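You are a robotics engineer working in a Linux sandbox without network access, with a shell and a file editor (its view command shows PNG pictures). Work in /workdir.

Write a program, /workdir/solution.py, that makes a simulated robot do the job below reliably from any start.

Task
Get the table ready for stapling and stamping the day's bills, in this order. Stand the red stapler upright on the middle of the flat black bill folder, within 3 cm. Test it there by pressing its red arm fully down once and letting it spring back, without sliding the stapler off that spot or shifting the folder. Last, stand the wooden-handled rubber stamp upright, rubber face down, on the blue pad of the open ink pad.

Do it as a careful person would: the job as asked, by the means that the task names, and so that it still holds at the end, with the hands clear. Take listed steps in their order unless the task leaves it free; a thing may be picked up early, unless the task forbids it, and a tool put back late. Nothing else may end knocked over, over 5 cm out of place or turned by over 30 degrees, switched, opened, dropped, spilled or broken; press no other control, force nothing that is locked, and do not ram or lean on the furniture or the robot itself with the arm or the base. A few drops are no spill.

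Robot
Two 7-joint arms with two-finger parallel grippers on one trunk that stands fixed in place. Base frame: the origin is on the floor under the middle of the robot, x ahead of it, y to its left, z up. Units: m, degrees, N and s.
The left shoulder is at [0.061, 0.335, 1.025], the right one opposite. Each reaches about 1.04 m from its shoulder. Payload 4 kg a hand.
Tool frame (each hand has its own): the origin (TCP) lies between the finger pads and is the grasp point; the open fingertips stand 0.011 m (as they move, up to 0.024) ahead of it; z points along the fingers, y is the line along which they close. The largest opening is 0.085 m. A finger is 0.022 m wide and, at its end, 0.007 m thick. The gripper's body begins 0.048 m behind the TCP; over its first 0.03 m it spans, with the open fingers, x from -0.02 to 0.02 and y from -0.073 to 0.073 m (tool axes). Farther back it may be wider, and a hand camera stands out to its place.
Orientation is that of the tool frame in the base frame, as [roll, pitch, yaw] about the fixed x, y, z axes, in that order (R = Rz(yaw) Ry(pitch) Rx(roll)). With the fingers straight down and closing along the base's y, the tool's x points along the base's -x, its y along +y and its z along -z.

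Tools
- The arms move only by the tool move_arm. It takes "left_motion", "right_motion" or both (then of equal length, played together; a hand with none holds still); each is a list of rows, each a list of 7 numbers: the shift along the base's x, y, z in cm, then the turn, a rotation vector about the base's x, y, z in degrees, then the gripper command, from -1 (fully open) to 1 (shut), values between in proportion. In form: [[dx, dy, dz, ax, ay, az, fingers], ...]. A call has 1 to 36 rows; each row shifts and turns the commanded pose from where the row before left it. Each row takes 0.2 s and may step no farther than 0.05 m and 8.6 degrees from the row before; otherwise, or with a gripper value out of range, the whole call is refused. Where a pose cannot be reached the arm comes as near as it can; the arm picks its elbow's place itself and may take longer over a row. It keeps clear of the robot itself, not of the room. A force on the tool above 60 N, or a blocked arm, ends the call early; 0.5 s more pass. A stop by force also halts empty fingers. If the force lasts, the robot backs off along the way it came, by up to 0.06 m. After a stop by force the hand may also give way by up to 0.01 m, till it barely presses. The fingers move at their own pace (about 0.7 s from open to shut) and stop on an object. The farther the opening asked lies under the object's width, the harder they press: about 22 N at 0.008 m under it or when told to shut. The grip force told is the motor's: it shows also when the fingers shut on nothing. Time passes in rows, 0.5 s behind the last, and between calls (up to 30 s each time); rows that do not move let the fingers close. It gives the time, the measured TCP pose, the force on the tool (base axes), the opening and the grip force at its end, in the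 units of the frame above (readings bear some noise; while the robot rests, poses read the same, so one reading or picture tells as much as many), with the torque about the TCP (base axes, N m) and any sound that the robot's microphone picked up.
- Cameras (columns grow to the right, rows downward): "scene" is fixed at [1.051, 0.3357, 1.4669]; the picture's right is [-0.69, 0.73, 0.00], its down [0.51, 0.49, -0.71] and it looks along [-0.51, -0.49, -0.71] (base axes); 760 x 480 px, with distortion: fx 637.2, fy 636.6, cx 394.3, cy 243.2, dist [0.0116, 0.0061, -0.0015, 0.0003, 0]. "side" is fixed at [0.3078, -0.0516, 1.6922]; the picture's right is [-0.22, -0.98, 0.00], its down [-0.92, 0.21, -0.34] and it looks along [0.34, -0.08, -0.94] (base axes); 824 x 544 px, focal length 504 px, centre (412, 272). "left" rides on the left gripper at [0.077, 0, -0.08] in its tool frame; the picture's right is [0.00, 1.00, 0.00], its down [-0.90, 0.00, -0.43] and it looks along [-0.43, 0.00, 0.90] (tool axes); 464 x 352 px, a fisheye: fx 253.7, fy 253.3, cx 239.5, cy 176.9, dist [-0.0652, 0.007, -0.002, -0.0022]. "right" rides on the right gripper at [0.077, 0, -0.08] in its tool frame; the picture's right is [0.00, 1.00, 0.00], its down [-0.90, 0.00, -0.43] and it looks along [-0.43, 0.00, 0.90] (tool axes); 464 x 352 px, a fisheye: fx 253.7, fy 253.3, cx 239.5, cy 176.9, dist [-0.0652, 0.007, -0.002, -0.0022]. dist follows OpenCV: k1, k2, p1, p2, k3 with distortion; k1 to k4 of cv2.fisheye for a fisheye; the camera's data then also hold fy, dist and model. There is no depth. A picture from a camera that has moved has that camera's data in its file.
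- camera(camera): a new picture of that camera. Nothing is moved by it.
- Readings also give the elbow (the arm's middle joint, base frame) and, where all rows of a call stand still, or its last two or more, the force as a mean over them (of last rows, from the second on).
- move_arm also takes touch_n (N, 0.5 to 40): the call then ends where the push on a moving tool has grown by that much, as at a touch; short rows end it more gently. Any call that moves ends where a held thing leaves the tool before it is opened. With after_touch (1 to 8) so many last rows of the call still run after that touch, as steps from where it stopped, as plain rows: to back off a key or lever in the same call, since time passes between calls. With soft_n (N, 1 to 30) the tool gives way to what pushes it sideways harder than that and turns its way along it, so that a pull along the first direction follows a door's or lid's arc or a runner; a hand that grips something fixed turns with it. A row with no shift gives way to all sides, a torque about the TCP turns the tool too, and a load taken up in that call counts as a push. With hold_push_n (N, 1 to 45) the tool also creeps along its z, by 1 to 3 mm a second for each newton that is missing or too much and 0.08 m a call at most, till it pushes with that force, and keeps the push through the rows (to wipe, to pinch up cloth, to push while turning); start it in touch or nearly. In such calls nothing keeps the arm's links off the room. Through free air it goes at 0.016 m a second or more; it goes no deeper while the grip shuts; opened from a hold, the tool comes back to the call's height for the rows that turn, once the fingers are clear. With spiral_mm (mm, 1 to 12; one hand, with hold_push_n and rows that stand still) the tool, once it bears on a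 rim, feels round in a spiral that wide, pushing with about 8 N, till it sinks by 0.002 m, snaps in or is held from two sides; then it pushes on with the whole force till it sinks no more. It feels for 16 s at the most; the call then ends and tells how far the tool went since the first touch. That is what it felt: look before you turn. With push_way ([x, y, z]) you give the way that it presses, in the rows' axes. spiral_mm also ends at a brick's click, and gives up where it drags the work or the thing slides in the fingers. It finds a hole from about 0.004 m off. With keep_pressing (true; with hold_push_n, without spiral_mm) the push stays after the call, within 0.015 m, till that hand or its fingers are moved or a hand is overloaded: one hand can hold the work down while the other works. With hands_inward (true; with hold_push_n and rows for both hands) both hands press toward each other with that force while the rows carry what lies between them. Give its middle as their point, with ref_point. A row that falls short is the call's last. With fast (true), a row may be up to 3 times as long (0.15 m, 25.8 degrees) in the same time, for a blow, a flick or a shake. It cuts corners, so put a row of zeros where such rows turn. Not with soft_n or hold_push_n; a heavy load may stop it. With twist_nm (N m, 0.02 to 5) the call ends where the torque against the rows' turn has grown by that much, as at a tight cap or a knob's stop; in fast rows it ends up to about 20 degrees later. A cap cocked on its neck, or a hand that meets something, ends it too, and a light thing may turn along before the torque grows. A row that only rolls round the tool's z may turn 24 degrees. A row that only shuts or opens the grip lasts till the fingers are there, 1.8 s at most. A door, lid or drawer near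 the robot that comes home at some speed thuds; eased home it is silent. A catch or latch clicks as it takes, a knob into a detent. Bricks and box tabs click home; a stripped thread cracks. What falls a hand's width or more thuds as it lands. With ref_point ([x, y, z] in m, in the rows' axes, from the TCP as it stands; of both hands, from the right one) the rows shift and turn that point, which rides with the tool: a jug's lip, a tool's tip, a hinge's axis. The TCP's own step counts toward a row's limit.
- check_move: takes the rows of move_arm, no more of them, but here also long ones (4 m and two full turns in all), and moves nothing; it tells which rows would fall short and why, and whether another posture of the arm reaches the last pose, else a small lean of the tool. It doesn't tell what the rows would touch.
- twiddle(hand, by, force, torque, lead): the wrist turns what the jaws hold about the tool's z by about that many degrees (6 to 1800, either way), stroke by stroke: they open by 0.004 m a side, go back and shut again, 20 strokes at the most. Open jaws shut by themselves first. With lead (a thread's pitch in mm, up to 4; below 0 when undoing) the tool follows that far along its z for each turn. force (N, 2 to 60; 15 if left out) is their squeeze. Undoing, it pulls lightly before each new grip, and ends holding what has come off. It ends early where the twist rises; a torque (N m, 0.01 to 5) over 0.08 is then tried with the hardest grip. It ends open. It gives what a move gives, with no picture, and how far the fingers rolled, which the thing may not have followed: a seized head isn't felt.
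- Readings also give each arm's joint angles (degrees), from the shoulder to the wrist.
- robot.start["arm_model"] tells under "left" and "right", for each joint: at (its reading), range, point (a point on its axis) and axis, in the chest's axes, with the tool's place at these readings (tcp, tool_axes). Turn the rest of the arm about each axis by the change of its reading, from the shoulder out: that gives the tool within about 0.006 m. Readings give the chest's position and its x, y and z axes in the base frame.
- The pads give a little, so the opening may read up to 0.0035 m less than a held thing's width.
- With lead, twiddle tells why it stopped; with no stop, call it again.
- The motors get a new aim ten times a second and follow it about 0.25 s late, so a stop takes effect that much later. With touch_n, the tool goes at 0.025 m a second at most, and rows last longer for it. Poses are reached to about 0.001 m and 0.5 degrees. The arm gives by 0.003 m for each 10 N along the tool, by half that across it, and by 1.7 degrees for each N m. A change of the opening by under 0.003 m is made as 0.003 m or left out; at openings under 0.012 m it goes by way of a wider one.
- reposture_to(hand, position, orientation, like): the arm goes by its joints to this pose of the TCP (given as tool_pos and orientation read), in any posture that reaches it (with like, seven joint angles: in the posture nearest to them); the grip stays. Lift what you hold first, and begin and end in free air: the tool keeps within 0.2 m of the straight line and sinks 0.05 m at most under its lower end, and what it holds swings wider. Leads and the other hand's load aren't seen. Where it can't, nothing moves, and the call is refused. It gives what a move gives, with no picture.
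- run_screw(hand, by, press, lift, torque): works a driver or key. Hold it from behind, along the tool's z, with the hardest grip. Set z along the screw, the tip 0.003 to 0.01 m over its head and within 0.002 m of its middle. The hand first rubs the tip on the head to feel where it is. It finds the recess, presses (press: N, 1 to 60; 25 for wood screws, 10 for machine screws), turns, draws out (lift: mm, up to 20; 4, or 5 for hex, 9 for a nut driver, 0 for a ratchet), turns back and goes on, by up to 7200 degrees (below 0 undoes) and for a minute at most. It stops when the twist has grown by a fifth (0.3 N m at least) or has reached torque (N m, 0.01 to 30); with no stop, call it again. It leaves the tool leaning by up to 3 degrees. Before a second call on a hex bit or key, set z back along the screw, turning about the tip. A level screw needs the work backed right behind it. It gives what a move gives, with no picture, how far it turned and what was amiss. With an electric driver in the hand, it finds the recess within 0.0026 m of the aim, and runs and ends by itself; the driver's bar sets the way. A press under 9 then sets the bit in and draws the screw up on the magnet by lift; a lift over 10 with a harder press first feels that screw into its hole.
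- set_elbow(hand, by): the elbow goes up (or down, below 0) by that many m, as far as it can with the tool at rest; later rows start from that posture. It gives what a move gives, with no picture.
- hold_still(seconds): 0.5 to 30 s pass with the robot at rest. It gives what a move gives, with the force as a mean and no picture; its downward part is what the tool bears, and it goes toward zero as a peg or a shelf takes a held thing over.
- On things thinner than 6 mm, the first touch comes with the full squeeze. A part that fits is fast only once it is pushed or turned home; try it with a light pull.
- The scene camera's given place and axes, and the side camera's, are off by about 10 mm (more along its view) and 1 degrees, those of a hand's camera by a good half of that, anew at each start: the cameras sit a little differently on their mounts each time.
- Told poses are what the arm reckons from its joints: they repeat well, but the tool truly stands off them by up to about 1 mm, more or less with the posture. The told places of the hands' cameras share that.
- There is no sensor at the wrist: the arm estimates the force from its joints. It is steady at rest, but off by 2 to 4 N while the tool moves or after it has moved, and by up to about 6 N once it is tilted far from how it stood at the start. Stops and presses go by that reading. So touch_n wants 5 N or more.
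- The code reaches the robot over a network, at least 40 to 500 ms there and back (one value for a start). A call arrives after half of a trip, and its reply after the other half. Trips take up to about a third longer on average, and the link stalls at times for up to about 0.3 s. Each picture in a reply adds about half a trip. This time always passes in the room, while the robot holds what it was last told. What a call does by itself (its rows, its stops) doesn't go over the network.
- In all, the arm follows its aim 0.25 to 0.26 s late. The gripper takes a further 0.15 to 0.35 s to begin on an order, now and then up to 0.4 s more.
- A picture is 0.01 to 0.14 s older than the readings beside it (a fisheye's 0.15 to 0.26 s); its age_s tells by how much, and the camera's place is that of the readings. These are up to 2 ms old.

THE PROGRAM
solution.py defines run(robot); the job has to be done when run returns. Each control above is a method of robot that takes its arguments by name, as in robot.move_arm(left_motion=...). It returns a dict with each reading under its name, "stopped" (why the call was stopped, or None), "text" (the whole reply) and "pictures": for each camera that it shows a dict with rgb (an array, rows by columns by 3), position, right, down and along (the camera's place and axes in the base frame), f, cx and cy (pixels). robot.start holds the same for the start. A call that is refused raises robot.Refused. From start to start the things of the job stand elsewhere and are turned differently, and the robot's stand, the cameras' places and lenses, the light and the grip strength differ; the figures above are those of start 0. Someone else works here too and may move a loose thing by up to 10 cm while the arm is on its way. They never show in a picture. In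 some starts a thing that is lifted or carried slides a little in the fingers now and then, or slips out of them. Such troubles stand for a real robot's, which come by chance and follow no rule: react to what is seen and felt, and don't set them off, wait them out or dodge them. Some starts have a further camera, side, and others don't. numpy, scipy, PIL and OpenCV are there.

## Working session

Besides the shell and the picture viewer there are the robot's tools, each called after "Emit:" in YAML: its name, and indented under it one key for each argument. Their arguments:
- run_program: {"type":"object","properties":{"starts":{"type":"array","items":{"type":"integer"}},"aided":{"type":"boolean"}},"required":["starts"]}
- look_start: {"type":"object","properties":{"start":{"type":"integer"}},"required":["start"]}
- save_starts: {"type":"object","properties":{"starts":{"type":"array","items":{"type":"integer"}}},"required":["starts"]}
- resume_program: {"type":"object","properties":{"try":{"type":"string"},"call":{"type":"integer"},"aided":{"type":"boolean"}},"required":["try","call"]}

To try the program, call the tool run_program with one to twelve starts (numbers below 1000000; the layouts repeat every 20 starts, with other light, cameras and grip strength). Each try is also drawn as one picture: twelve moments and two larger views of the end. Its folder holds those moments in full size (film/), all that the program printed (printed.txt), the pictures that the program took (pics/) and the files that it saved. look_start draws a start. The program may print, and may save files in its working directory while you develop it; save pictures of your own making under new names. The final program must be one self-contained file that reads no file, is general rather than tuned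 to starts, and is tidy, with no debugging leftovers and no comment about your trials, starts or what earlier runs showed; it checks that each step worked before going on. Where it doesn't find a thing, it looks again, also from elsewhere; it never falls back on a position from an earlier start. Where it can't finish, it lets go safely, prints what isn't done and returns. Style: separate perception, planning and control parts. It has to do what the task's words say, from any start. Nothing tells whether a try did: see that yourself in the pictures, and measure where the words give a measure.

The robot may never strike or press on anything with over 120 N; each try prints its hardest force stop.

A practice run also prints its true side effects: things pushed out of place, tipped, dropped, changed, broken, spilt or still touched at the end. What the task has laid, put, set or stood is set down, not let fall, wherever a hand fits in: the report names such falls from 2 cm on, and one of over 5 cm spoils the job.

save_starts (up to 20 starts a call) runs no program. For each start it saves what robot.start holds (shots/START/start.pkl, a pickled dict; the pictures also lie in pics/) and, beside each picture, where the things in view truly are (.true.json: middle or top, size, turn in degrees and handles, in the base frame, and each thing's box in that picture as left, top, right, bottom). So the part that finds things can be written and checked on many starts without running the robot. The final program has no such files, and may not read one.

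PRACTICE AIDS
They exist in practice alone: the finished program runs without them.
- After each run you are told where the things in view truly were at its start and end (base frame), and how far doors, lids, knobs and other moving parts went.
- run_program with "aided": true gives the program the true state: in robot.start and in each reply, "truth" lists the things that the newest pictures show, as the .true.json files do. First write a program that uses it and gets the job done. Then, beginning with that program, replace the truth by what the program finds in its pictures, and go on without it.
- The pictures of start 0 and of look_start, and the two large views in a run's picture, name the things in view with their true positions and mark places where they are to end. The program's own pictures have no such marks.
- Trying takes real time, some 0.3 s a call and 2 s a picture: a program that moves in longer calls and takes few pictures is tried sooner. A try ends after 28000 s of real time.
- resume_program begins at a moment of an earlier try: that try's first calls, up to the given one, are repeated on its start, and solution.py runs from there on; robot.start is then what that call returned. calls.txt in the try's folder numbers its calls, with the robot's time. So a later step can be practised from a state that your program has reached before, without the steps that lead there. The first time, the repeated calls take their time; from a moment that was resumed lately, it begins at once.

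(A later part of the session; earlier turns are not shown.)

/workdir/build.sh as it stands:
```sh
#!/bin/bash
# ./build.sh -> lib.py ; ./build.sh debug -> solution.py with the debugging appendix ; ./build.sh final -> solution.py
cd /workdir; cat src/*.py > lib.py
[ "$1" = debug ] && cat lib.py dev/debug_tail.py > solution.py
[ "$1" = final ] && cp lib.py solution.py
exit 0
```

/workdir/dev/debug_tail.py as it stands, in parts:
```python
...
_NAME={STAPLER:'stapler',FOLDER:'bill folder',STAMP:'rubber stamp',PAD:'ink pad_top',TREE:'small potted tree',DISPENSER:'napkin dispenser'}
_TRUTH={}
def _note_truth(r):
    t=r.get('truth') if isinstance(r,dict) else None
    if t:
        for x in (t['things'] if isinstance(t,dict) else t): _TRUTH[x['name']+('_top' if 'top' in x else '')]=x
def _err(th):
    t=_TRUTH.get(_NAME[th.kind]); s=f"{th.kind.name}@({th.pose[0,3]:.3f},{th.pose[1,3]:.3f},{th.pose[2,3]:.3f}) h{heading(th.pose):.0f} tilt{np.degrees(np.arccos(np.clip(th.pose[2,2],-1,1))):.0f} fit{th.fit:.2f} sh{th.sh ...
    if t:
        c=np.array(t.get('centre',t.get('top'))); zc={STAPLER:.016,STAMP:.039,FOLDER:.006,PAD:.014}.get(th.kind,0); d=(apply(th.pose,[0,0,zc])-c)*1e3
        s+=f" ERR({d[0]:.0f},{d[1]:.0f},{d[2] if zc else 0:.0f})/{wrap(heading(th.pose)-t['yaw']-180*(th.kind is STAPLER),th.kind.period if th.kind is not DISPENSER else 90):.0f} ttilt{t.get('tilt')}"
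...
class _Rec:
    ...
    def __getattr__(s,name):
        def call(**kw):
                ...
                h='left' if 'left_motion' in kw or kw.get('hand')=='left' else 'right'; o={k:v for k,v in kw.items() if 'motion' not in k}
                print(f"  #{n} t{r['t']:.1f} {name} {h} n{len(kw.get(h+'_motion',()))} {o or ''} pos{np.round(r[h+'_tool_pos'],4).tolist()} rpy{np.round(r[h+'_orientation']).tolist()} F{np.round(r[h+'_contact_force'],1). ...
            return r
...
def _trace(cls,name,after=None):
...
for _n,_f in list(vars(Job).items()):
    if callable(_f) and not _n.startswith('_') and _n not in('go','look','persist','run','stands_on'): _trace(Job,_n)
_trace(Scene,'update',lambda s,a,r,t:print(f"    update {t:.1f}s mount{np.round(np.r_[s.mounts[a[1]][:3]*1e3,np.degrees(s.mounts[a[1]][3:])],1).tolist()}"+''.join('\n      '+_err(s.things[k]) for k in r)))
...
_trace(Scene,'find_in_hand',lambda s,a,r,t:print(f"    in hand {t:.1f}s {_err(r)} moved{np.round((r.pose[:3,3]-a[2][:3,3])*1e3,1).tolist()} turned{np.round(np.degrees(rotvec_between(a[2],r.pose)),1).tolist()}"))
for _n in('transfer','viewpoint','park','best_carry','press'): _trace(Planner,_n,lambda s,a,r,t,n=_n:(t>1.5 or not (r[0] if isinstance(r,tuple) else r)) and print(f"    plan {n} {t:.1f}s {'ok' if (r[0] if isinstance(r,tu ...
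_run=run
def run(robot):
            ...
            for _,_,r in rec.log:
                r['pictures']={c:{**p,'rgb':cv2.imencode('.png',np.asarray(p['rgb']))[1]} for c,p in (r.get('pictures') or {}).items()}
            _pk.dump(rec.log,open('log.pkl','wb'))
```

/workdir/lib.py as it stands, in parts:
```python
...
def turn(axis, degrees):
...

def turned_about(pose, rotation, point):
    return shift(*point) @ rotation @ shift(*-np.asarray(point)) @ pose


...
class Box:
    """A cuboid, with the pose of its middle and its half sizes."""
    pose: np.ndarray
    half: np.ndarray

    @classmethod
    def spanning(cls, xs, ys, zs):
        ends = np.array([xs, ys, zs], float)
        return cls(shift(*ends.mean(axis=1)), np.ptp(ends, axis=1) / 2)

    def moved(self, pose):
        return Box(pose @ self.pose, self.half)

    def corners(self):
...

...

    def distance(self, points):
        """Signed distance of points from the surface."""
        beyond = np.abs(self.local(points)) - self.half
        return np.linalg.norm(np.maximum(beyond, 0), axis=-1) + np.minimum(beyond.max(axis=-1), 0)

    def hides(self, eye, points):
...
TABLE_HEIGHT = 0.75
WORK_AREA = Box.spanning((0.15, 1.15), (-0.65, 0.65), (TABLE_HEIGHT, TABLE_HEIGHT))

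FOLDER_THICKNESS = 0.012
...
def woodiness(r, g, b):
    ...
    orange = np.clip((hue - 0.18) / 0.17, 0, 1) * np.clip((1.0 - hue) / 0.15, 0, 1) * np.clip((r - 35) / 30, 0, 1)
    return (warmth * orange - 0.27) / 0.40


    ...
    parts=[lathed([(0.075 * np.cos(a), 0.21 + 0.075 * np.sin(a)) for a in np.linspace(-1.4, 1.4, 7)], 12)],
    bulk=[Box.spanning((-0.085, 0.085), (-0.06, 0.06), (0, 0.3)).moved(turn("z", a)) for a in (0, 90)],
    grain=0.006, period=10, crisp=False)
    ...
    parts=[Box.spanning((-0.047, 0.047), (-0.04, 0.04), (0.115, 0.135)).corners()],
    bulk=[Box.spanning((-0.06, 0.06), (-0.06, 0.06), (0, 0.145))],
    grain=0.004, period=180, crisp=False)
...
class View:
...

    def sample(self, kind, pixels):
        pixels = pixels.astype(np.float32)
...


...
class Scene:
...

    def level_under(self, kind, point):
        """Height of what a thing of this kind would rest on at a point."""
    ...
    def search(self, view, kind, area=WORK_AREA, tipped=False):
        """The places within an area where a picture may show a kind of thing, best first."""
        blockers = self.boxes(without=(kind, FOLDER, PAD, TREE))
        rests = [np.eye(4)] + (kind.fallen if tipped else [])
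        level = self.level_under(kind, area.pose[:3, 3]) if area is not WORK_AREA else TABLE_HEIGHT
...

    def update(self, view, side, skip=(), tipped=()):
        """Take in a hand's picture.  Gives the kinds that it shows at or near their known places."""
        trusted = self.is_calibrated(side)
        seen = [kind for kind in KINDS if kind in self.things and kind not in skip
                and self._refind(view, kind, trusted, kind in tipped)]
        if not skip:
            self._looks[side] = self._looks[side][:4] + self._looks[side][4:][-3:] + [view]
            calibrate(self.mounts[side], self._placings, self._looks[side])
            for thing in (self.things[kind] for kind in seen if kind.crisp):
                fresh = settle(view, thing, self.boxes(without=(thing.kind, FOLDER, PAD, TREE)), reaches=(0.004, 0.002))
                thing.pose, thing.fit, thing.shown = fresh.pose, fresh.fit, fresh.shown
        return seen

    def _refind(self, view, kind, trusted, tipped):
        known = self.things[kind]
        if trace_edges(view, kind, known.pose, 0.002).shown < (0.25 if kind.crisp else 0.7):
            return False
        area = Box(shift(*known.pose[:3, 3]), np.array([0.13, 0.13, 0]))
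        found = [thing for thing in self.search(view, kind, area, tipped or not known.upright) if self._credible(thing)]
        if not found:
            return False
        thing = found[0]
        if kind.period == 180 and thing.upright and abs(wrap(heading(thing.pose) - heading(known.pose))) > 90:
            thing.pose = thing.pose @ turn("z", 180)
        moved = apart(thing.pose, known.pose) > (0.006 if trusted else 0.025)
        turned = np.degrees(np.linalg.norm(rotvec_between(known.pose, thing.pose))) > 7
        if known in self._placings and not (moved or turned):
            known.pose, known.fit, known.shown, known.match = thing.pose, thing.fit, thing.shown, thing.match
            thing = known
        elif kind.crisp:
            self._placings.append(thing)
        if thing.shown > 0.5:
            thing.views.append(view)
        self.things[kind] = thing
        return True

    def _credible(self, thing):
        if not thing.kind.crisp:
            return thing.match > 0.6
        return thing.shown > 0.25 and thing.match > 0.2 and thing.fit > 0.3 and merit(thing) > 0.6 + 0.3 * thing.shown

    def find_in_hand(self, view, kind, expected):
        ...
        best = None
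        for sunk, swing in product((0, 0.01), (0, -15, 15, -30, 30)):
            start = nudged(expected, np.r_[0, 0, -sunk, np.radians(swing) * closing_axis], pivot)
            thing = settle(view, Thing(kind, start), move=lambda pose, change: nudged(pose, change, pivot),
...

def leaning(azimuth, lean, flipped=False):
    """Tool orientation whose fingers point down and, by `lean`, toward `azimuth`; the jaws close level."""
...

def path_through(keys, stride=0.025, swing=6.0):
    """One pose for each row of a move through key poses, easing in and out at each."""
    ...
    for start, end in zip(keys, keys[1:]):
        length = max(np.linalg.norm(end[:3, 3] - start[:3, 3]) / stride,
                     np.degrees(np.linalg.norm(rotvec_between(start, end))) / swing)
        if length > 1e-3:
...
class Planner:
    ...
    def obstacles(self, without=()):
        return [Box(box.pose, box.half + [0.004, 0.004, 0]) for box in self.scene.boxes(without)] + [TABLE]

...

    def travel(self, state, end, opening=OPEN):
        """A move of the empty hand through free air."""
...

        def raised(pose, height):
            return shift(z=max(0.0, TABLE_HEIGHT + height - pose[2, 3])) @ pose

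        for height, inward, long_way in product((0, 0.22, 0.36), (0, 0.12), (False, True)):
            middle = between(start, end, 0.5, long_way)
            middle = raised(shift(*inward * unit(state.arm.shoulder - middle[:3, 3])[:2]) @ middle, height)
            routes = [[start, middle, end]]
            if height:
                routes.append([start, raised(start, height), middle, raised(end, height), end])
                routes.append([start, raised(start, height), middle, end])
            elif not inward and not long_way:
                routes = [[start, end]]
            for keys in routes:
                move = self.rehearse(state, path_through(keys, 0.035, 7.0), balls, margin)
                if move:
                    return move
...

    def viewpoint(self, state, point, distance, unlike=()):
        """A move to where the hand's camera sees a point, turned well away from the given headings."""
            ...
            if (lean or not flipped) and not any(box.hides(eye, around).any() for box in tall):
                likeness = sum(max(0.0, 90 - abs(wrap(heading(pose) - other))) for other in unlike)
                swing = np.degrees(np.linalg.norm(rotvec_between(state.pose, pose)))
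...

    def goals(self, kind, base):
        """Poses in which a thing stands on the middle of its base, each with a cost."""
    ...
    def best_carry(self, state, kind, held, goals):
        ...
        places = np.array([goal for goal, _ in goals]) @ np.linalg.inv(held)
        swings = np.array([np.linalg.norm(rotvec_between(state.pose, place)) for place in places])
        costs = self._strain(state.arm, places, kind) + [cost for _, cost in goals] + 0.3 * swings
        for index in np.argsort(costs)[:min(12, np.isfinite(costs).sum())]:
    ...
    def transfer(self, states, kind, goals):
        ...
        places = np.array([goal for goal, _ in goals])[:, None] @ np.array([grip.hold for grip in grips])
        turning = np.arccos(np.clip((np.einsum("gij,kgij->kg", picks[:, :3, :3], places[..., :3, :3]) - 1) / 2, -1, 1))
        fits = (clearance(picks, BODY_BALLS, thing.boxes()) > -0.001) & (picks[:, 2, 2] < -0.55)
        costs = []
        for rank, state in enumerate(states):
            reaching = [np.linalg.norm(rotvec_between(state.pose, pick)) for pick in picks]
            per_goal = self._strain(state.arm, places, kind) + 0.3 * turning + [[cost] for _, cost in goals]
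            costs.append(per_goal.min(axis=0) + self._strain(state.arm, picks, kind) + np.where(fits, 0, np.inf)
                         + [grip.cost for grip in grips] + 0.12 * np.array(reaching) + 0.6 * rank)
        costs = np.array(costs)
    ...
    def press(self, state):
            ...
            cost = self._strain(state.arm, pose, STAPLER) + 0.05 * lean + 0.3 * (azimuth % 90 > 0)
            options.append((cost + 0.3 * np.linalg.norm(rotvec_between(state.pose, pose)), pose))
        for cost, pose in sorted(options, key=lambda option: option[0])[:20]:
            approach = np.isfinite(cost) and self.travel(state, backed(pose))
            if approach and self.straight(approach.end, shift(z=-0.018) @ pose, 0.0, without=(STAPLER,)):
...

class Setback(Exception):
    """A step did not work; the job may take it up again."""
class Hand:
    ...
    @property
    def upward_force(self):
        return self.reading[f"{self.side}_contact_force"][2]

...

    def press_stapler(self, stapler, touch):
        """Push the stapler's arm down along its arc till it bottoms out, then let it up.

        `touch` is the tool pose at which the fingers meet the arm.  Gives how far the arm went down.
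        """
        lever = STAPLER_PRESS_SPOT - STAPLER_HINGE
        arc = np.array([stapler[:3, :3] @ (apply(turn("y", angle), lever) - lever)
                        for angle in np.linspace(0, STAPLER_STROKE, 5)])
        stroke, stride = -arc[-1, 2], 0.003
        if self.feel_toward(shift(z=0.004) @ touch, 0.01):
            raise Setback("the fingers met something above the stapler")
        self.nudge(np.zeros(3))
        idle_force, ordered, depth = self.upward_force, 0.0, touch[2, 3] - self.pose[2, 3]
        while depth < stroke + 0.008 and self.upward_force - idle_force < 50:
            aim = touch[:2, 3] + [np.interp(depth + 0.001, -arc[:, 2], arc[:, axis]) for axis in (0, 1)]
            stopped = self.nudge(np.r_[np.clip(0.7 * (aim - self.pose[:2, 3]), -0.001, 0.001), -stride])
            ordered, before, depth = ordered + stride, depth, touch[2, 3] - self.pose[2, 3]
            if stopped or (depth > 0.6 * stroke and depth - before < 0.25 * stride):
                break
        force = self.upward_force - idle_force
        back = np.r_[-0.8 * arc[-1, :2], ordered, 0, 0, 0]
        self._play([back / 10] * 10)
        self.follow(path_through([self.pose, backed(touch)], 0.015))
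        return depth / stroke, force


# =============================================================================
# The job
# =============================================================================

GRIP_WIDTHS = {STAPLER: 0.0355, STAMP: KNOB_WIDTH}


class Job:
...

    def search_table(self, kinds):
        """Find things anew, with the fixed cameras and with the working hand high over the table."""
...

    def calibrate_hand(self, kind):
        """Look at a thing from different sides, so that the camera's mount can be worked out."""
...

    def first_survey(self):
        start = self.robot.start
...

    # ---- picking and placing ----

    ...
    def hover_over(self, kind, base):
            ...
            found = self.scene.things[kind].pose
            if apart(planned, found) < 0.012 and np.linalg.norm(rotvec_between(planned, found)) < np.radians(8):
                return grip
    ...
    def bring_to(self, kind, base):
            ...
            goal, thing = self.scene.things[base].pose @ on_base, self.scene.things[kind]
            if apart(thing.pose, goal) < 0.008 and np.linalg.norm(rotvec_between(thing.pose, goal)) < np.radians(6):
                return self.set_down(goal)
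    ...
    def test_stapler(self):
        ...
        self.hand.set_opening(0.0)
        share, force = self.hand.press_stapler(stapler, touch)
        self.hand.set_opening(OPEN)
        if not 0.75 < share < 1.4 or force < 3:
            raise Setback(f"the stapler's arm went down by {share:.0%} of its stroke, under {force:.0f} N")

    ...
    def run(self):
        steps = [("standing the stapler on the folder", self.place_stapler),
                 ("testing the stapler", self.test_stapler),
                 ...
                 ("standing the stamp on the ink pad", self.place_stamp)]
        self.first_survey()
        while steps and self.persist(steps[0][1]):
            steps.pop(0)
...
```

View /workdir/my/m.png

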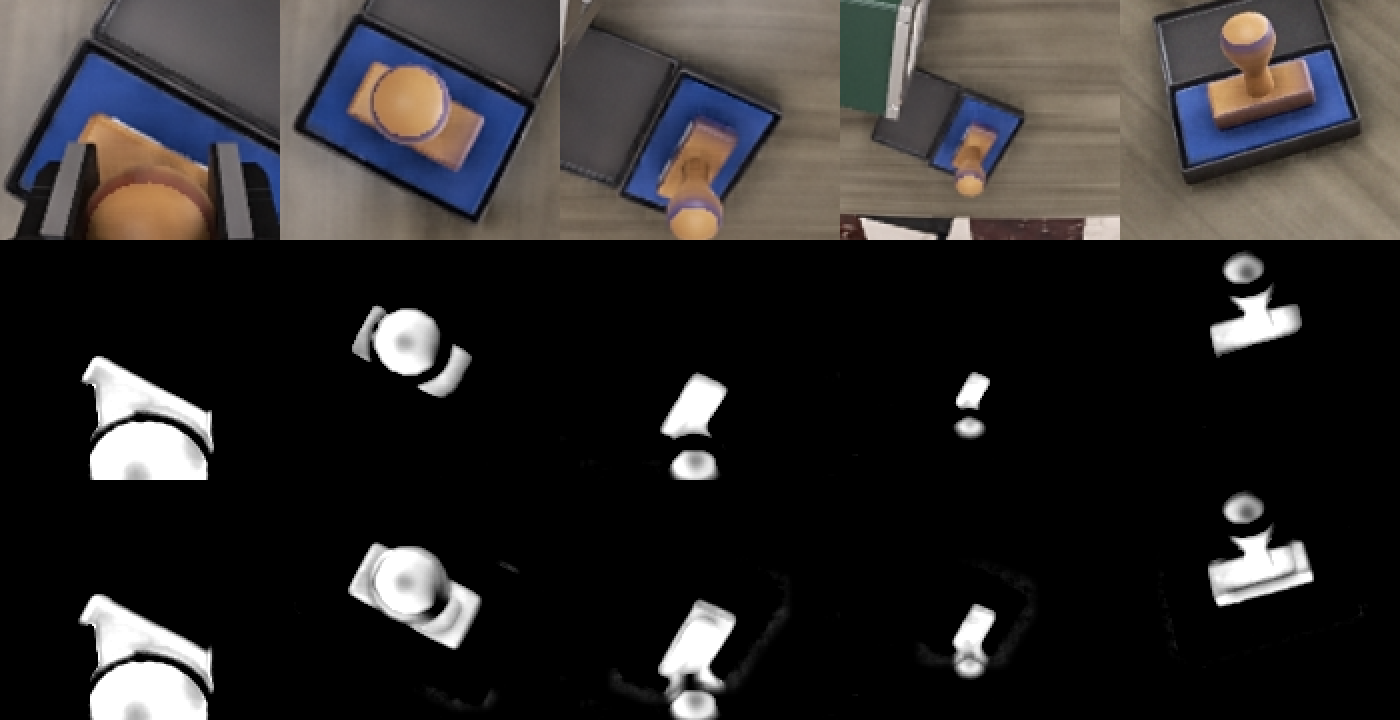

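```bash
cd /workdir && python3 - <<'EOF'
import re
def sub(path,old,new,count=1):
    s=open(path).read(); assert old in s,(path,old); open(path,'w').write(s.replace(old,new,count))
A,B,C,D,E,F=[f'src/{n}.py' for n in('a_geometry','b_shapes','c_perception','d_planning','e_control','f_job')]
# geometry
sub(A,'''    """A cuboid, with the pose of its middle and its half sizes."""
    pose: np.ndarray
    half: np.ndarray

    @classmethod
    def spanning(cls, xs, ys, zs):
        ends = np.array([xs, ys, zs], float)
        return cls(shift(*ends.mean(axis=1)), np.ptp(ends, axis=1) / 2)

    def moved(self, pose):
        return Box(pose @ self.pose, self.half)
''','''    """A cuboid, with the pose of its middle, its half sizes and the radius of its edges."""
    pose: np.ndarray
    half: np.ndarray
    rounding: float = 0.0

    @classmethod
    def spanning(cls, xs, ys, zs, rounding=0.0):
        ends = np.array([xs, ys, zs], float)
        return cls(shift(*ends.mean(axis=1)), np.ptp(ends, axis=1) / 2, rounding)

    def moved(self, pose):
        return Box(pose @ self.pose, self.half, self.rounding)
''')
sub(A,'''        beyond = np.abs(self.local(points)) - self.half
        return np.linalg.norm(np.maximum(beyond, 0), axis=-1) + np.minimum(beyond.max(axis=-1), 0)
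''','''        beyond = np.abs(self.local(points)) - self.half + self.rounding
        return np.linalg.norm(np.maximum(beyond, 0), axis=-1) + np.minimum(beyond.max(axis=-1), 0) - self.rounding
''')
# shapes
sub(B,'''    return (warmth * orange - 0.27) / 0.40
''','''    tinted = np.minimum((np.log((r + 10) / (g + 10)) - 0.08) / 0.2 * np.clip((r - 45) / 30, 0, 1), 1)
    by_blue = ndimage.uniform_filter(ndimage.maximum_filter(np.clip(blueness(r, g, b), 0, 1), 31), 5)
    # Wood turns lilac where it mirrors the blue pad.
    return ndimage.grey_closing(np.maximum((warmth * orange - 0.27) / 0.40, (tinted + 0.2) * by_blue - 0.2), 5)
''')
sub(B,'''    bulk=[Box.spanning((-0.085, 0.085), (-0.06, 0.06), (0, 0.3)).moved(turn("z", a)) for a in (0, 90)],''',
'''    bulk=[Box.spanning((-0.08, 0.08), (-0.08, 0.08), (0.13, 0.295), rounding=0.07),
          Box.spanning((-0.055, 0.055), (-0.055, 0.055), (-0.04, 0.125), rounding=0.04)],''')
sub(B,'''    bulk=[Box.spanning((-0.06, 0.06), (-0.06, 0.06), (0, 0.145))],''','''    bulk=[Box.spanning((-0.055, 0.055), (-0.055, 0.055), (-0.01, 0.14), rounding=0.01)],''')
sub(B,'''WORK_AREA = Box.spanning((0.15, 1.15), (-0.65, 0.65), (TABLE_HEIGHT, TABLE_HEIGHT))
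''','''SAFE_HEIGHT = TABLE_HEIGHT + 0.37       # a hand up here is above everything on the table
WORK_AREA = Box.spanning((0.15, 1.15), (-0.65, 0.65), (TABLE_HEIGHT, TABLE_HEIGHT))
''')
# perception
sub(C,'''    def sample(self, kind, pixels):''','''    def is_close_to(self, point):
        """Whether the camera looks down on a point from near enough to measure it well."""
        ray = self.eye - point
        return np.linalg.norm(ray) < min(0.38, 1.5 * ray[2])

    def sample(self, kind, pixels):''')
s=open(C).read()
a=s.index('    def update(self, view, side'); b=s.index('    def _credible(self, thing):')
s=s[:a]+'''    def update(self, view, side, skip=(), tipped=()):
        """Take in a hand's picture.  Gives the kinds that it shows from close by, at or near their known places."""
        trusted = self.is_calibrated(side)
        seen = [kind for kind in KINDS if kind in self.things and kind not in skip
                and self._refind(view, kind, trusted, kind in tipped)]
        if not skip:
            self._looks[side] = self._looks[side][:4] + self._looks[side][4:][-3:] + [view]
            calibrate(self.mounts[side], self._placings, self._looks[side])
            for thing in (self.things[kind] for kind in seen if kind.crisp):
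                fresh = settle(view, thing, self.blockers(thing.kind), reaches=(0.004, 0.002))
                thing.pose, thing.fit, thing.shown = fresh.pose, fresh.fit, fresh.shown
        return seen

    def _refind(self, view, kind, trusted, tipped):
        """Check a thing's place against a picture, and follow the thing if it has moved."""
        known, blockers = self.things[kind], self.blockers(kind)
        close = view.is_close_to(known.pose[:3, 3])
        if trace_edges(view, kind, known.pose, 0.002, blockers).shown < (0.25 if close and kind.crisp else 0.8):
            return False
        thing = settle(view, known, blockers) if kind.crisp else Thing(kind, known.pose)
        if thing.fit < 0.6 or (close and thing.shown > 0.85 and not known.views):
            area = Box(shift(*known.pose[:3, 3]), np.array([0.13, 0.13, 0]))
            found = next(filter(self._credible, self.search(view, kind, area, tipped or not known.upright)), None)
            if found and (not kind.crisp or found.fit > thing.fit + (0.1 if known.views else -0.05)):
                thing = found
            elif thing.fit < 0.45:
                return False
        if kind.period == 180 and thing.upright and abs(wrap(heading(thing.pose) - heading(known.pose))) > 90:
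            thing.pose = thing.pose @ turn("z", 180)
        moved = apart(thing.pose, known.pose) > (0.006 if trusted and close else 0.025)
        turned = np.degrees(np.linalg.norm(rotvec_between(known.pose, thing.pose))) > 7
        if not close and kind.crisp:
            if moved and thing.fit > 0.6:
                self.things[kind] = Thing(kind, thing.pose)
            return False
        if known in self._placings and not (moved or turned):
            known.pose, known.fit, known.shown = thing.pose, thing.fit, thing.shown
            thing = known
        elif kind.crisp:
            self._placings.append(thing)
        if thing.shown > 0.5:
            thing.views.append(view)
        self.things[kind] = thing
        return True

'''+s[b:]
s=s.replace('''    def level_under(self, kind, point):''','''    def blockers(self, kind):
        """Boxes that may hide a part of this kind of thing."""
        return self.boxes(without=(kind, FOLDER, PAD, TREE))

    def level_under(self, kind, point):''').replace('''        blockers = self.boxes(without=(kind, FOLDER, PAD, TREE))
        rests''','''        blockers = self.blockers(kind)
        rests''')
open(C,'w').write(s)
# planning
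sub(D,'''Box(box.pose, box.half + [0.004, 0.004, 0]) for box''','''Box(box.pose, box.half + [0.004, 0.004, 0], box.rounding) for box''')
s=open(D).read()
a=s.index('    def travel(self'); b=s.index('    def viewpoint(self')
s=s[:a]+'''    def travel(self, state, end, ways=(False, True), lowest=0.0):
        """A move of the empty hand through free air; `ways` tells whether it may turn the long way round."""
        start, balls = state.pose, hand_balls(OPEN)
        margin = min(0.025, float(clearance(end, balls, self.obstacles())) - 0.001)
        if margin < 0.005 or state.arm.slack(end) < 0.008:
            return None
        heights = [height for height in (0, TABLE_HEIGHT + 0.22, SAFE_HEIGHT) if height >= lowest]
        for height, inward, long_way in product(heights, (0, 0.12), ways):
            middle = between(start, end, 0.5, long_way)
            middle = raised(shift(*inward * unit(state.arm.shoulder - middle[:3, 3])[:2]) @ middle, height)
            routes = [[start, middle, end]] if inward or long_way or height else [[start, end]]
            if height > min(start[2, 3], end[2, 3]) + 0.02:
                upright = [[start, raised(start, height), middle, raised(end, height), end],
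                           [start, raised(start, height), middle, end]]
                routes = upright[:1] if lowest else routes + upright
            for keys in routes:
                move = self.rehearse(state, path_through(keys, 0.035, 7.0), balls, margin)
                if move:
                    return move
        return None

    def first_travel(self, state, poses, lowest=0.0):
        """The move to the first of some poses that the hand can get to, with a short turn if that can be."""
        balls, boxes = hand_balls(OPEN), self.obstacles()
        poses = [pose for pose in poses if state.arm.slack(pose) > 0.015 and clearance(pose, balls, boxes) > 0.02]
        tries = [(pose, long_way) for batch in (poses[:6], poses[6:24]) for long_way in (False, True) for pose in batch]
        return next(filter(None, (self.travel(state, pose, (long_way,), lowest) for pose, long_way in tries)), None)

    def park(self, state):
        """A move up, back and out to the side, where the hand is out of the other one's way."""
        x, y, _ = state.arm.shoulder
        poses = [shift(x + ahead, y + np.sign(y) * aside, SAFE_HEIGHT) @ leaning(azimuth, 0)
                 for ahead, aside in ((0.35, 0.15), (0.45, 0.1), (0.35, 0.03)) for azimuth in range(0, 360, 60)]
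        poses[:6] = sorted(poses[:6], key=lambda pose: swing(state.pose, pose))
        return self.first_travel(state, poses)

    def overview(self, state, point, unlike=()):
        """A move high over the table, to where the hand's camera sees a point and all around it."""
        options = []
        for azimuth, lean, flipped in product(range(0, 360, 20), (0, 10, 20, 30), (False, True)):
            pose = shift(*point) @ leaning(azimuth, lean, flipped)
            if lean or not flipped:
                pose = backed(pose, (SAFE_HEIGHT - point[2]) / np.cos(np.radians(lean)))
                options.append((2 * lean + 0.3 * swing(state.pose, pose) + 2 * likeness(pose, unlike), pose))
        return self.first_travel(state, cheapest_first(options), lowest=SAFE_HEIGHT)

'''+s[b:]
a=s.index('                likeness = sum('); b=s.index('    def goals(self')
s=s[:a]+'''                options.append((2 * lean + 0.3 * swing(state.pose, pose) + 2 * likeness(pose, unlike) + 400 * nearer, pose))
        return self.first_travel(state, cheapest_first(options))

'''+s[b:]
s=s.replace('''def leaning(azimuth''','''def raised(pose, height):
    return shift(z=max(0.0, height - pose[2, 3])) @ pose


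def likeness(pose, headings):
    """By how many degrees a pose falls short of a quarter turn from each of some headings."""
    return sum(max(0.0, 90 - abs(wrap(heading(pose) - other))) for other in headings)


def cheapest_first(options):
    """The choices among (cost, choice) pairs that have a finite cost."""
    return [choice for cost, choice in sorted(options, key=lambda option: option[0]) if np.isfinite(cost)]


def leaning(azimuth''')
s=s.replace('def path_through(keys, stride=0.025, swing=6.0):','def path_through(keys, stride=0.025, turning=6.0):')
s=s.replace('''        length = max(np.linalg.norm(end[:3, 3] - start[:3, 3]) / stride,
                     np.degrees(np.linalg.norm(rotvec_between(start, end))) / swing)''','''        length = max(np.linalg.norm(end[:3, 3] - start[:3, 3]) / stride, swing(start, end) / turning)''')
s=s.replace('''            options.append((cost + 0.3 * np.linalg.norm(rotvec_between(state.pose, pose)), pose))
        for cost, pose in sorted(options, key=lambda option: option[0])[:20]:
            approach = np.isfinite(cost) and self.travel(state, backed(pose))''','''            options.append((cost + 0.005 * swing(state.pose, pose), pose))
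        for pose in cheapest_first(options)[:20]:
            approach = self.travel(state, backed(pose))''')
s=s.replace('''        swings = np.array([np.linalg.norm(rotvec_between(state.pose, place)) for place in places])
        costs = self._strain(state.arm, places, kind) + [cost for _, cost in goals] + 0.3 * swings''','''        costs = self._strain(state.arm, places, kind) + [cost for _, cost in goals] + 0.005 * swing(state.pose, places)''')
s=s.replace('''        turning = np.arccos(np.clip((np.einsum("gij,kgij->kg", picks[:, :3, :3], places[..., :3, :3]) - 1) / 2, -1, 1))
''','').replace('''            reaching = [np.linalg.norm(rotvec_between(state.pose, pick)) for pick in picks]
''','').replace('0.3 * turning +','0.005 * swing(picks, places) +').replace('0.12 * np.array(reaching)','0.002 * swing(state.pose, picks)')
open(D,'w').write(s)
sub(A,'''def turned_about(''','''def swing(start, end):
    """The angle between the orientations of two poses, or of arrays of them."""
    trace = (start[..., :3, :3] * end[..., :3, :3]).sum(axis=(-2, -1))
    return np.degrees(np.arccos(np.clip((trace - 1) / 2, -1, 1)))


def turned_about(''')
s=open(C).read()
s=s.replace('np.degrees(np.linalg.norm(rotvec_between(known.pose, thing.pose))) > 7','swing(known.pose, thing.pose) > 7')
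s=s.replace('for sunk, swing in product','for sunk, swung in product').replace('np.radians(swing) * closing_axis','np.radians(swung) * closing_axis')
open(C,'w').write(s)
# job
s=open(F).read()
s=s.replace('np.linalg.norm(rotvec_between(planned, found)) < np.radians(8)','swing(planned, found) < 8').replace('np.linalg.norm(rotvec_between(thing.pose, goal)) < np.radians(6)','swing(thing.pose, goal) < 6')
a=s.index('    def search_table(self'); b=s.index('    def calibrate_hand(')
s=s[:a]+'''    def search_table(self, kinds, views=()):
        """Find things anew, with the fixed cameras and with the working hand high over the table."""
        views, headings = [*views, *self.fixed_views()], []
        for x, y in OVERVIEW_POINTS:
            move = self.planner.overview(self.hand.state, np.array([x, y, TABLE_HEIGHT]), headings[-1:])
            if move is None:
                continue
            self.hand.follow(move.path)
            headings.append(heading(self.hand.pose))
            views.append(self.hand.view(self.scene.mounts[self.hand.side]))
            if len(headings) > 1:
                self.scene.survey(views, kinds, tipped=bool(self.disturbed))
                kinds = [kind for kind in kinds if kind not in self.scene.things]
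                if not any(kind in JOB_KINDS for kind in kinds):
                    return
        raise Setback("the " + " and the ".join(kind.name for kind in kinds if kind in JOB_KINDS) + " can't be found")

    def fixed_views(self):
        names = [name for name in self.robot.start["pictures"] if name not in self.scene.mounts]
        return [View(self.robot.camera(camera=name)["pictures"][name]) for name in names]

'''+s[b:]
a=s.index('    def first_survey(self'); b=s.index('    # ---- picking and placing')
s=s[:a]+'''    def survey_table(self):
        """Lift both hands above everything and find all things."""
        for hand in self.hands:
            hand.follow(path_through([hand.pose, raised(hand.pose, SAFE_HEIGHT)]))
        views = [hand.view(self.scene.mounts[hand.side]) for hand in self.hands]
        self.work_with(self.hand.side)
        self.search_table((TREE, DISPENSER) + JOB_KINDS, views)

'''+s[b:]
s=s.replace('''        steps = [("standing the stapler''','''        steps = [("finding the things", self.survey_table),
                 ("standing the stapler''').replace('''        self.first_survey()
''','')
s=s.replace('''GRIP_WIDTHS = {STAPLER: 0.0355, STAMP: KNOB_WIDTH}
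''','''GRIP_WIDTHS = {STAPLER: 0.0355, STAMP: KNOB_WIDTH}
OVERVIEW_POINTS = ((0.6, 0.0), (0.65, -0.08), (0.45, -0.05), (0.8, 0.0), (0.6, 0.2), (0.55, -0.2))
''')
open(F,'w').write(s)
# press with lateral force feedback
s=open(E).read()
a=s.index('    def press_stapler(')
s=s[:a]+'''    def press_stapler(self, stapler, touch):
        """Push the stapler's arm down till it bottoms out, then let it up.

        `touch` is the tool pose at which the fingers should meet the arm.  The hand follows the arm's
        arc and yields sideways, so that nothing slides.  Gives the share of the stroke that was made.
        """
        lever = STAPLER_PRESS_SPOT - STAPLER_HINGE
        arc = stapler[:3, :3] @ (apply(turn("y", STAPLER_STROKE), lever) - lever)
        stroke, stride = -arc[2], 0.003
        if self.feel_toward(shift(z=0.004) @ touch, 0.01):
            raise Setback("the fingers met something above the stapler")
        self.nudge(np.zeros(3))
        idle_force, ordered, push = self.force, np.zeros(3), np.zeros(3)
        depth, met, gain = touch[2, 3] - self.pose[2, 3], None, 0.0
        while depth < stroke + 0.008 and push[2] < 50:
            sideways = gain * arc[:2] / stroke + np.clip(SIDEWAYS_YIELD * push[:2], -0.0015, 0.0015)
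            step = np.r_[sideways * (met is not None), -stride]
            stopped = self.nudge(step)
            ordered, push, gain = ordered + step, self.force - idle_force, touch[2, 3] - self.pose[2, 3] - depth
            depth += gain
            if met is None and push[2] > 2:
                met = depth
            if stopped or (depth > 0.6 * stroke and gain < 0.25 * stride):
                break
        self._play([np.r_[-ordered / 10, 0, 0, 0]] * 10)
        self.follow(path_through([self.pose, backed(touch)], 0.015))
        return 0.0 if met is None else (depth - met + 0.001) / stroke


'''
s=s.replace('''    def upward_force(self):
        return self.reading[f"{self.side}_contact_force"][2]''','''    def force(self):
        return np.array(self.reading.get(f"{self.side}_mean force", self.reading[f"{self.side}_contact_force"]))''')
s=s.replace('''class Setback(''','''SIDEWAYS_YIELD = 0.0002     # metres that a pressing hand gives way for each newton


class Setback(''')
open(E,'w').write(s)
sub(F,'''        share, force = self.hand''','''        share = self.hand''')
sub(F,'''        if not 0.75 < share < 1.4 or force < 3:
            raise Setback(f"the stapler's arm went down by {share:.0%} of its stroke, under {force:.0f} N")''','''        if not 0.7 < share < 1.4:
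            raise Setback(f"the stapler's arm went down by {share:.0%} of its stroke")''')
T='dev/debug_tail.py'
sub(T,'''                r['pictures']={c:{**p,'rgb':cv2.imencode('.png',np.asarray(p['rgb']))[1]} for c,p in (r.get('pictures') or {}).items()}''','''                r['pictures']={c:{**p,'rgb':None} for c,p in (r.get('pictures') or {}).items()}''')
sub(T,'''F{np.round(r[h+'_contact_force'],1).tolist()}''','''F{np.round(r.get(h+'_mean force',r[h+'_contact_force']),1).tolist()}''')
sub(T,"for _n in('transfer',","_trace(Hand,'press_stapler',lambda s,a,r,t:print(f'    PRESS share {r:.2f}'))\nfor _n in('overview','transfer',")
sub(T,"'persist','run','stands_on')","'persist','run','stands_on','fixed_views')")
sub(T,"            _pk.dump(rec.log,open('log.pkl','wb'))","            _pk.dump(rec.log,open('log.pkl','wb'))\n            print('.'*60+('\\n'+'.'*99)*30)")
EOF
export OMP_NUM_THREADS=1 OPENBLAS_NUM_THREADS=1; sed -i "s/            print('.'\*60.*//" dev/debug_tail.py; ./build.sh debug; time python3 dev/test_plan.py 0 20 | grep -E -B2 "NO|SWITCH|right|\([2-9]\.|\([0-9][0-9]\."
```

```text
0:
    transfer(0.7) left park(0.3) viewpoint(0.1)[9] viewpoint(0.1)[8] viewpoint(0.1)[24] transfer(0.7)[8] az-90 lean40 hd-90 c0.48 slack0.048 best_carry(0.0)[16] zmax0.000 az-86 lean40 hd-86 slack0.240 press(0.0)[7] az0 lean0 hd-86
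    transfer(0.2) right park(0.0) viewpoint(0.1)[18] viewpoint(0.1)[4] viewpoint(0.2)[18] transfer(0.2)[18] az-51 lean40 hd-51 c0.60 slack0.063 best_carry(0.0)[18] zmax0.000 az33 lean40 hd33 slack0.050 park(0.1)
--
5:
    transfer(0.6) left park(0.0) viewpoint(0.1)[10] viewpoint(0.1)[8] viewpoint(0.1)[16] transfer(0.5)[3] az0 lean0 hd-90 c0.00 slack0.114 best_carry(0.0)[15] zmax0.000 az0 lean0 hd-86 slack0.229 press(0.0)[3] az0 lean0 hd-86
    transfer(0.2) left park(0.0) viewpoint(0.1)[12] viewpoint(0.1)[7] viewpoint(0.1)[16] transfer(3.2)[38] az-113 lean20 hd67 c0.30 slack0.075 best_carry(0.5)[20] zmax0.000 az-22 lean20 hd158 slack0.071 park(0.0)
--
7:
    transfer(0.7) left park(0.1) viewpoint(0.1)[8] viewpoint(0.1)[8] viewpoint(0.1)[16] transfer(0.6)[3] az0 lean0 hd-90 c0.00 slack0.163 best_carry(0.2)[26] zmax0.060 az0 lean0 hd-86 slack0.268 press(0.0)[3] az0 lean0 hd-86
    transfer(0.2) right park(0.0) viewpoint(0.1)[19] viewpoint(0.1)[8] viewpoint(0.1)[16] transfer(0.2)[40] az137 lean10 hd-43 c0.15 slack0.206 best_carry(0.0)[18] zmax0.000 az-148 lean10 hd32 slack0.093 park(1.5)
--
12:
    transfer(0.4) left park(0.0) viewpoint(0.1)[9] viewpoint(0.1)[8] viewpoint(0.1)[16] transfer(0.4)[3] az0 lean0 hd-90 c0.00 slack0.107 best_carry(0.0)[15] zmax0.000 az0 lean0 hd-86 slack0.223 press(0.0)[3] az0 lean0 hd-86
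    transfer(0.3) right park(0.0) viewpoint(0.1)[19] viewpoint(0.1)[7] viewpoint(0.3)[16] transfer(0.2)[11] az12 lean10 hd12 c0.15 slack0.082 best_carry(0.0)[14] zmax0.000 az-49 lean10 hd-49 slack0.072 park(3.4) NOPARK
--
    transfer(0.2) left park(0.0) viewpoint(0.1)[9] viewpoint(0.1)[5] viewpoint(0.3)[26] transfer(0.2)[10] az-16 lean50 hd164 c0.75 slack0.112 best_carry(0.0)[9] zmax0.000 az-29 lean50 hd151 slack0.033 park(0.0)
15:
    transfer(11.4) left park(0.2) viewpoint(1.6)[52] viewpoint(0.1)[8] viewpoint(0.2)[16] transfer(0.6)[6] az0 lean0 hd90 c0.00 slack0.133 best_carry(0.0)[15] zmax0.000 az0 lean0 hd94 slack0.257 press(0.1)[3] az0 lean0 hd94
    transfer(0.2) left park(0.0) viewpoint(0.1)[11] viewpoint(0.1)[7] viewpoint(0.1)[24] transfer(0.2)[6] az0 lean50 hd0 c0.75 slack0.104 best_carry(0.0)[20] zmax0.000 az-90 lean50 hd-90 slack0.056 park(6.8) NOPARK
real	0m45.661s
user	1m16.323s
sys	0m2.909s
```

```bash
cd /workdir && python3 - <<'EOF'
s=open('dev/debug_tail.py').read()
s=s.replace("_TRUTH={}\n","""_TRUTH={}
import builtins as _bi
_OUT=[]
def print(*a):
    t=' '.join(map(str,a)); _OUT.append(t)
    if not t.startswith(('>',' ')): _bi.print(t[:1500])
    elif _ECHO: _bi.print(t)
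_ECHO=False
""")
s=s.replace("            _pk.dump(rec.log,open('log.pkl','wb'))","            _pk.dump(rec.log,open('log.pkl','wb')); open('debug.txt','w').write('\\n'.join(_OUT)+'\\n')")
open('dev/debug_tail.py','w').write(s)
EOF
./build.sh debug; tail -12 solution.py; python3 -c "import solution"
```

```text
for _n in('overview','transfer','viewpoint','park','best_carry','press'): _trace(Planner,_n,lambda s,a,r,t,n=_n:(t>1.5 or not (r[0] if isinstance(r,tuple) else r)) and print(f"    plan {n} {t:.1f}s {'ok' if (r[0] if isinstance(r,tuple) else r) else 'NONE'}"))
_run=run
def run(robot):
    rec=_Rec(robot)
    try: _run(rec)
    except Exception: print(_tb.format_exc())
    finally:
        if not getattr(robot,'replay',False):
            for _,_,r in rec.log:
                r['pictures']={c:{**p,'rgb':None} for c,p in (r.get('pictures') or {}).items()}
            _pk.dump(rec.log,open('log.pkl','wb')); open('debug.txt','w').write('\n'.join(_OUT)+'\n')
```

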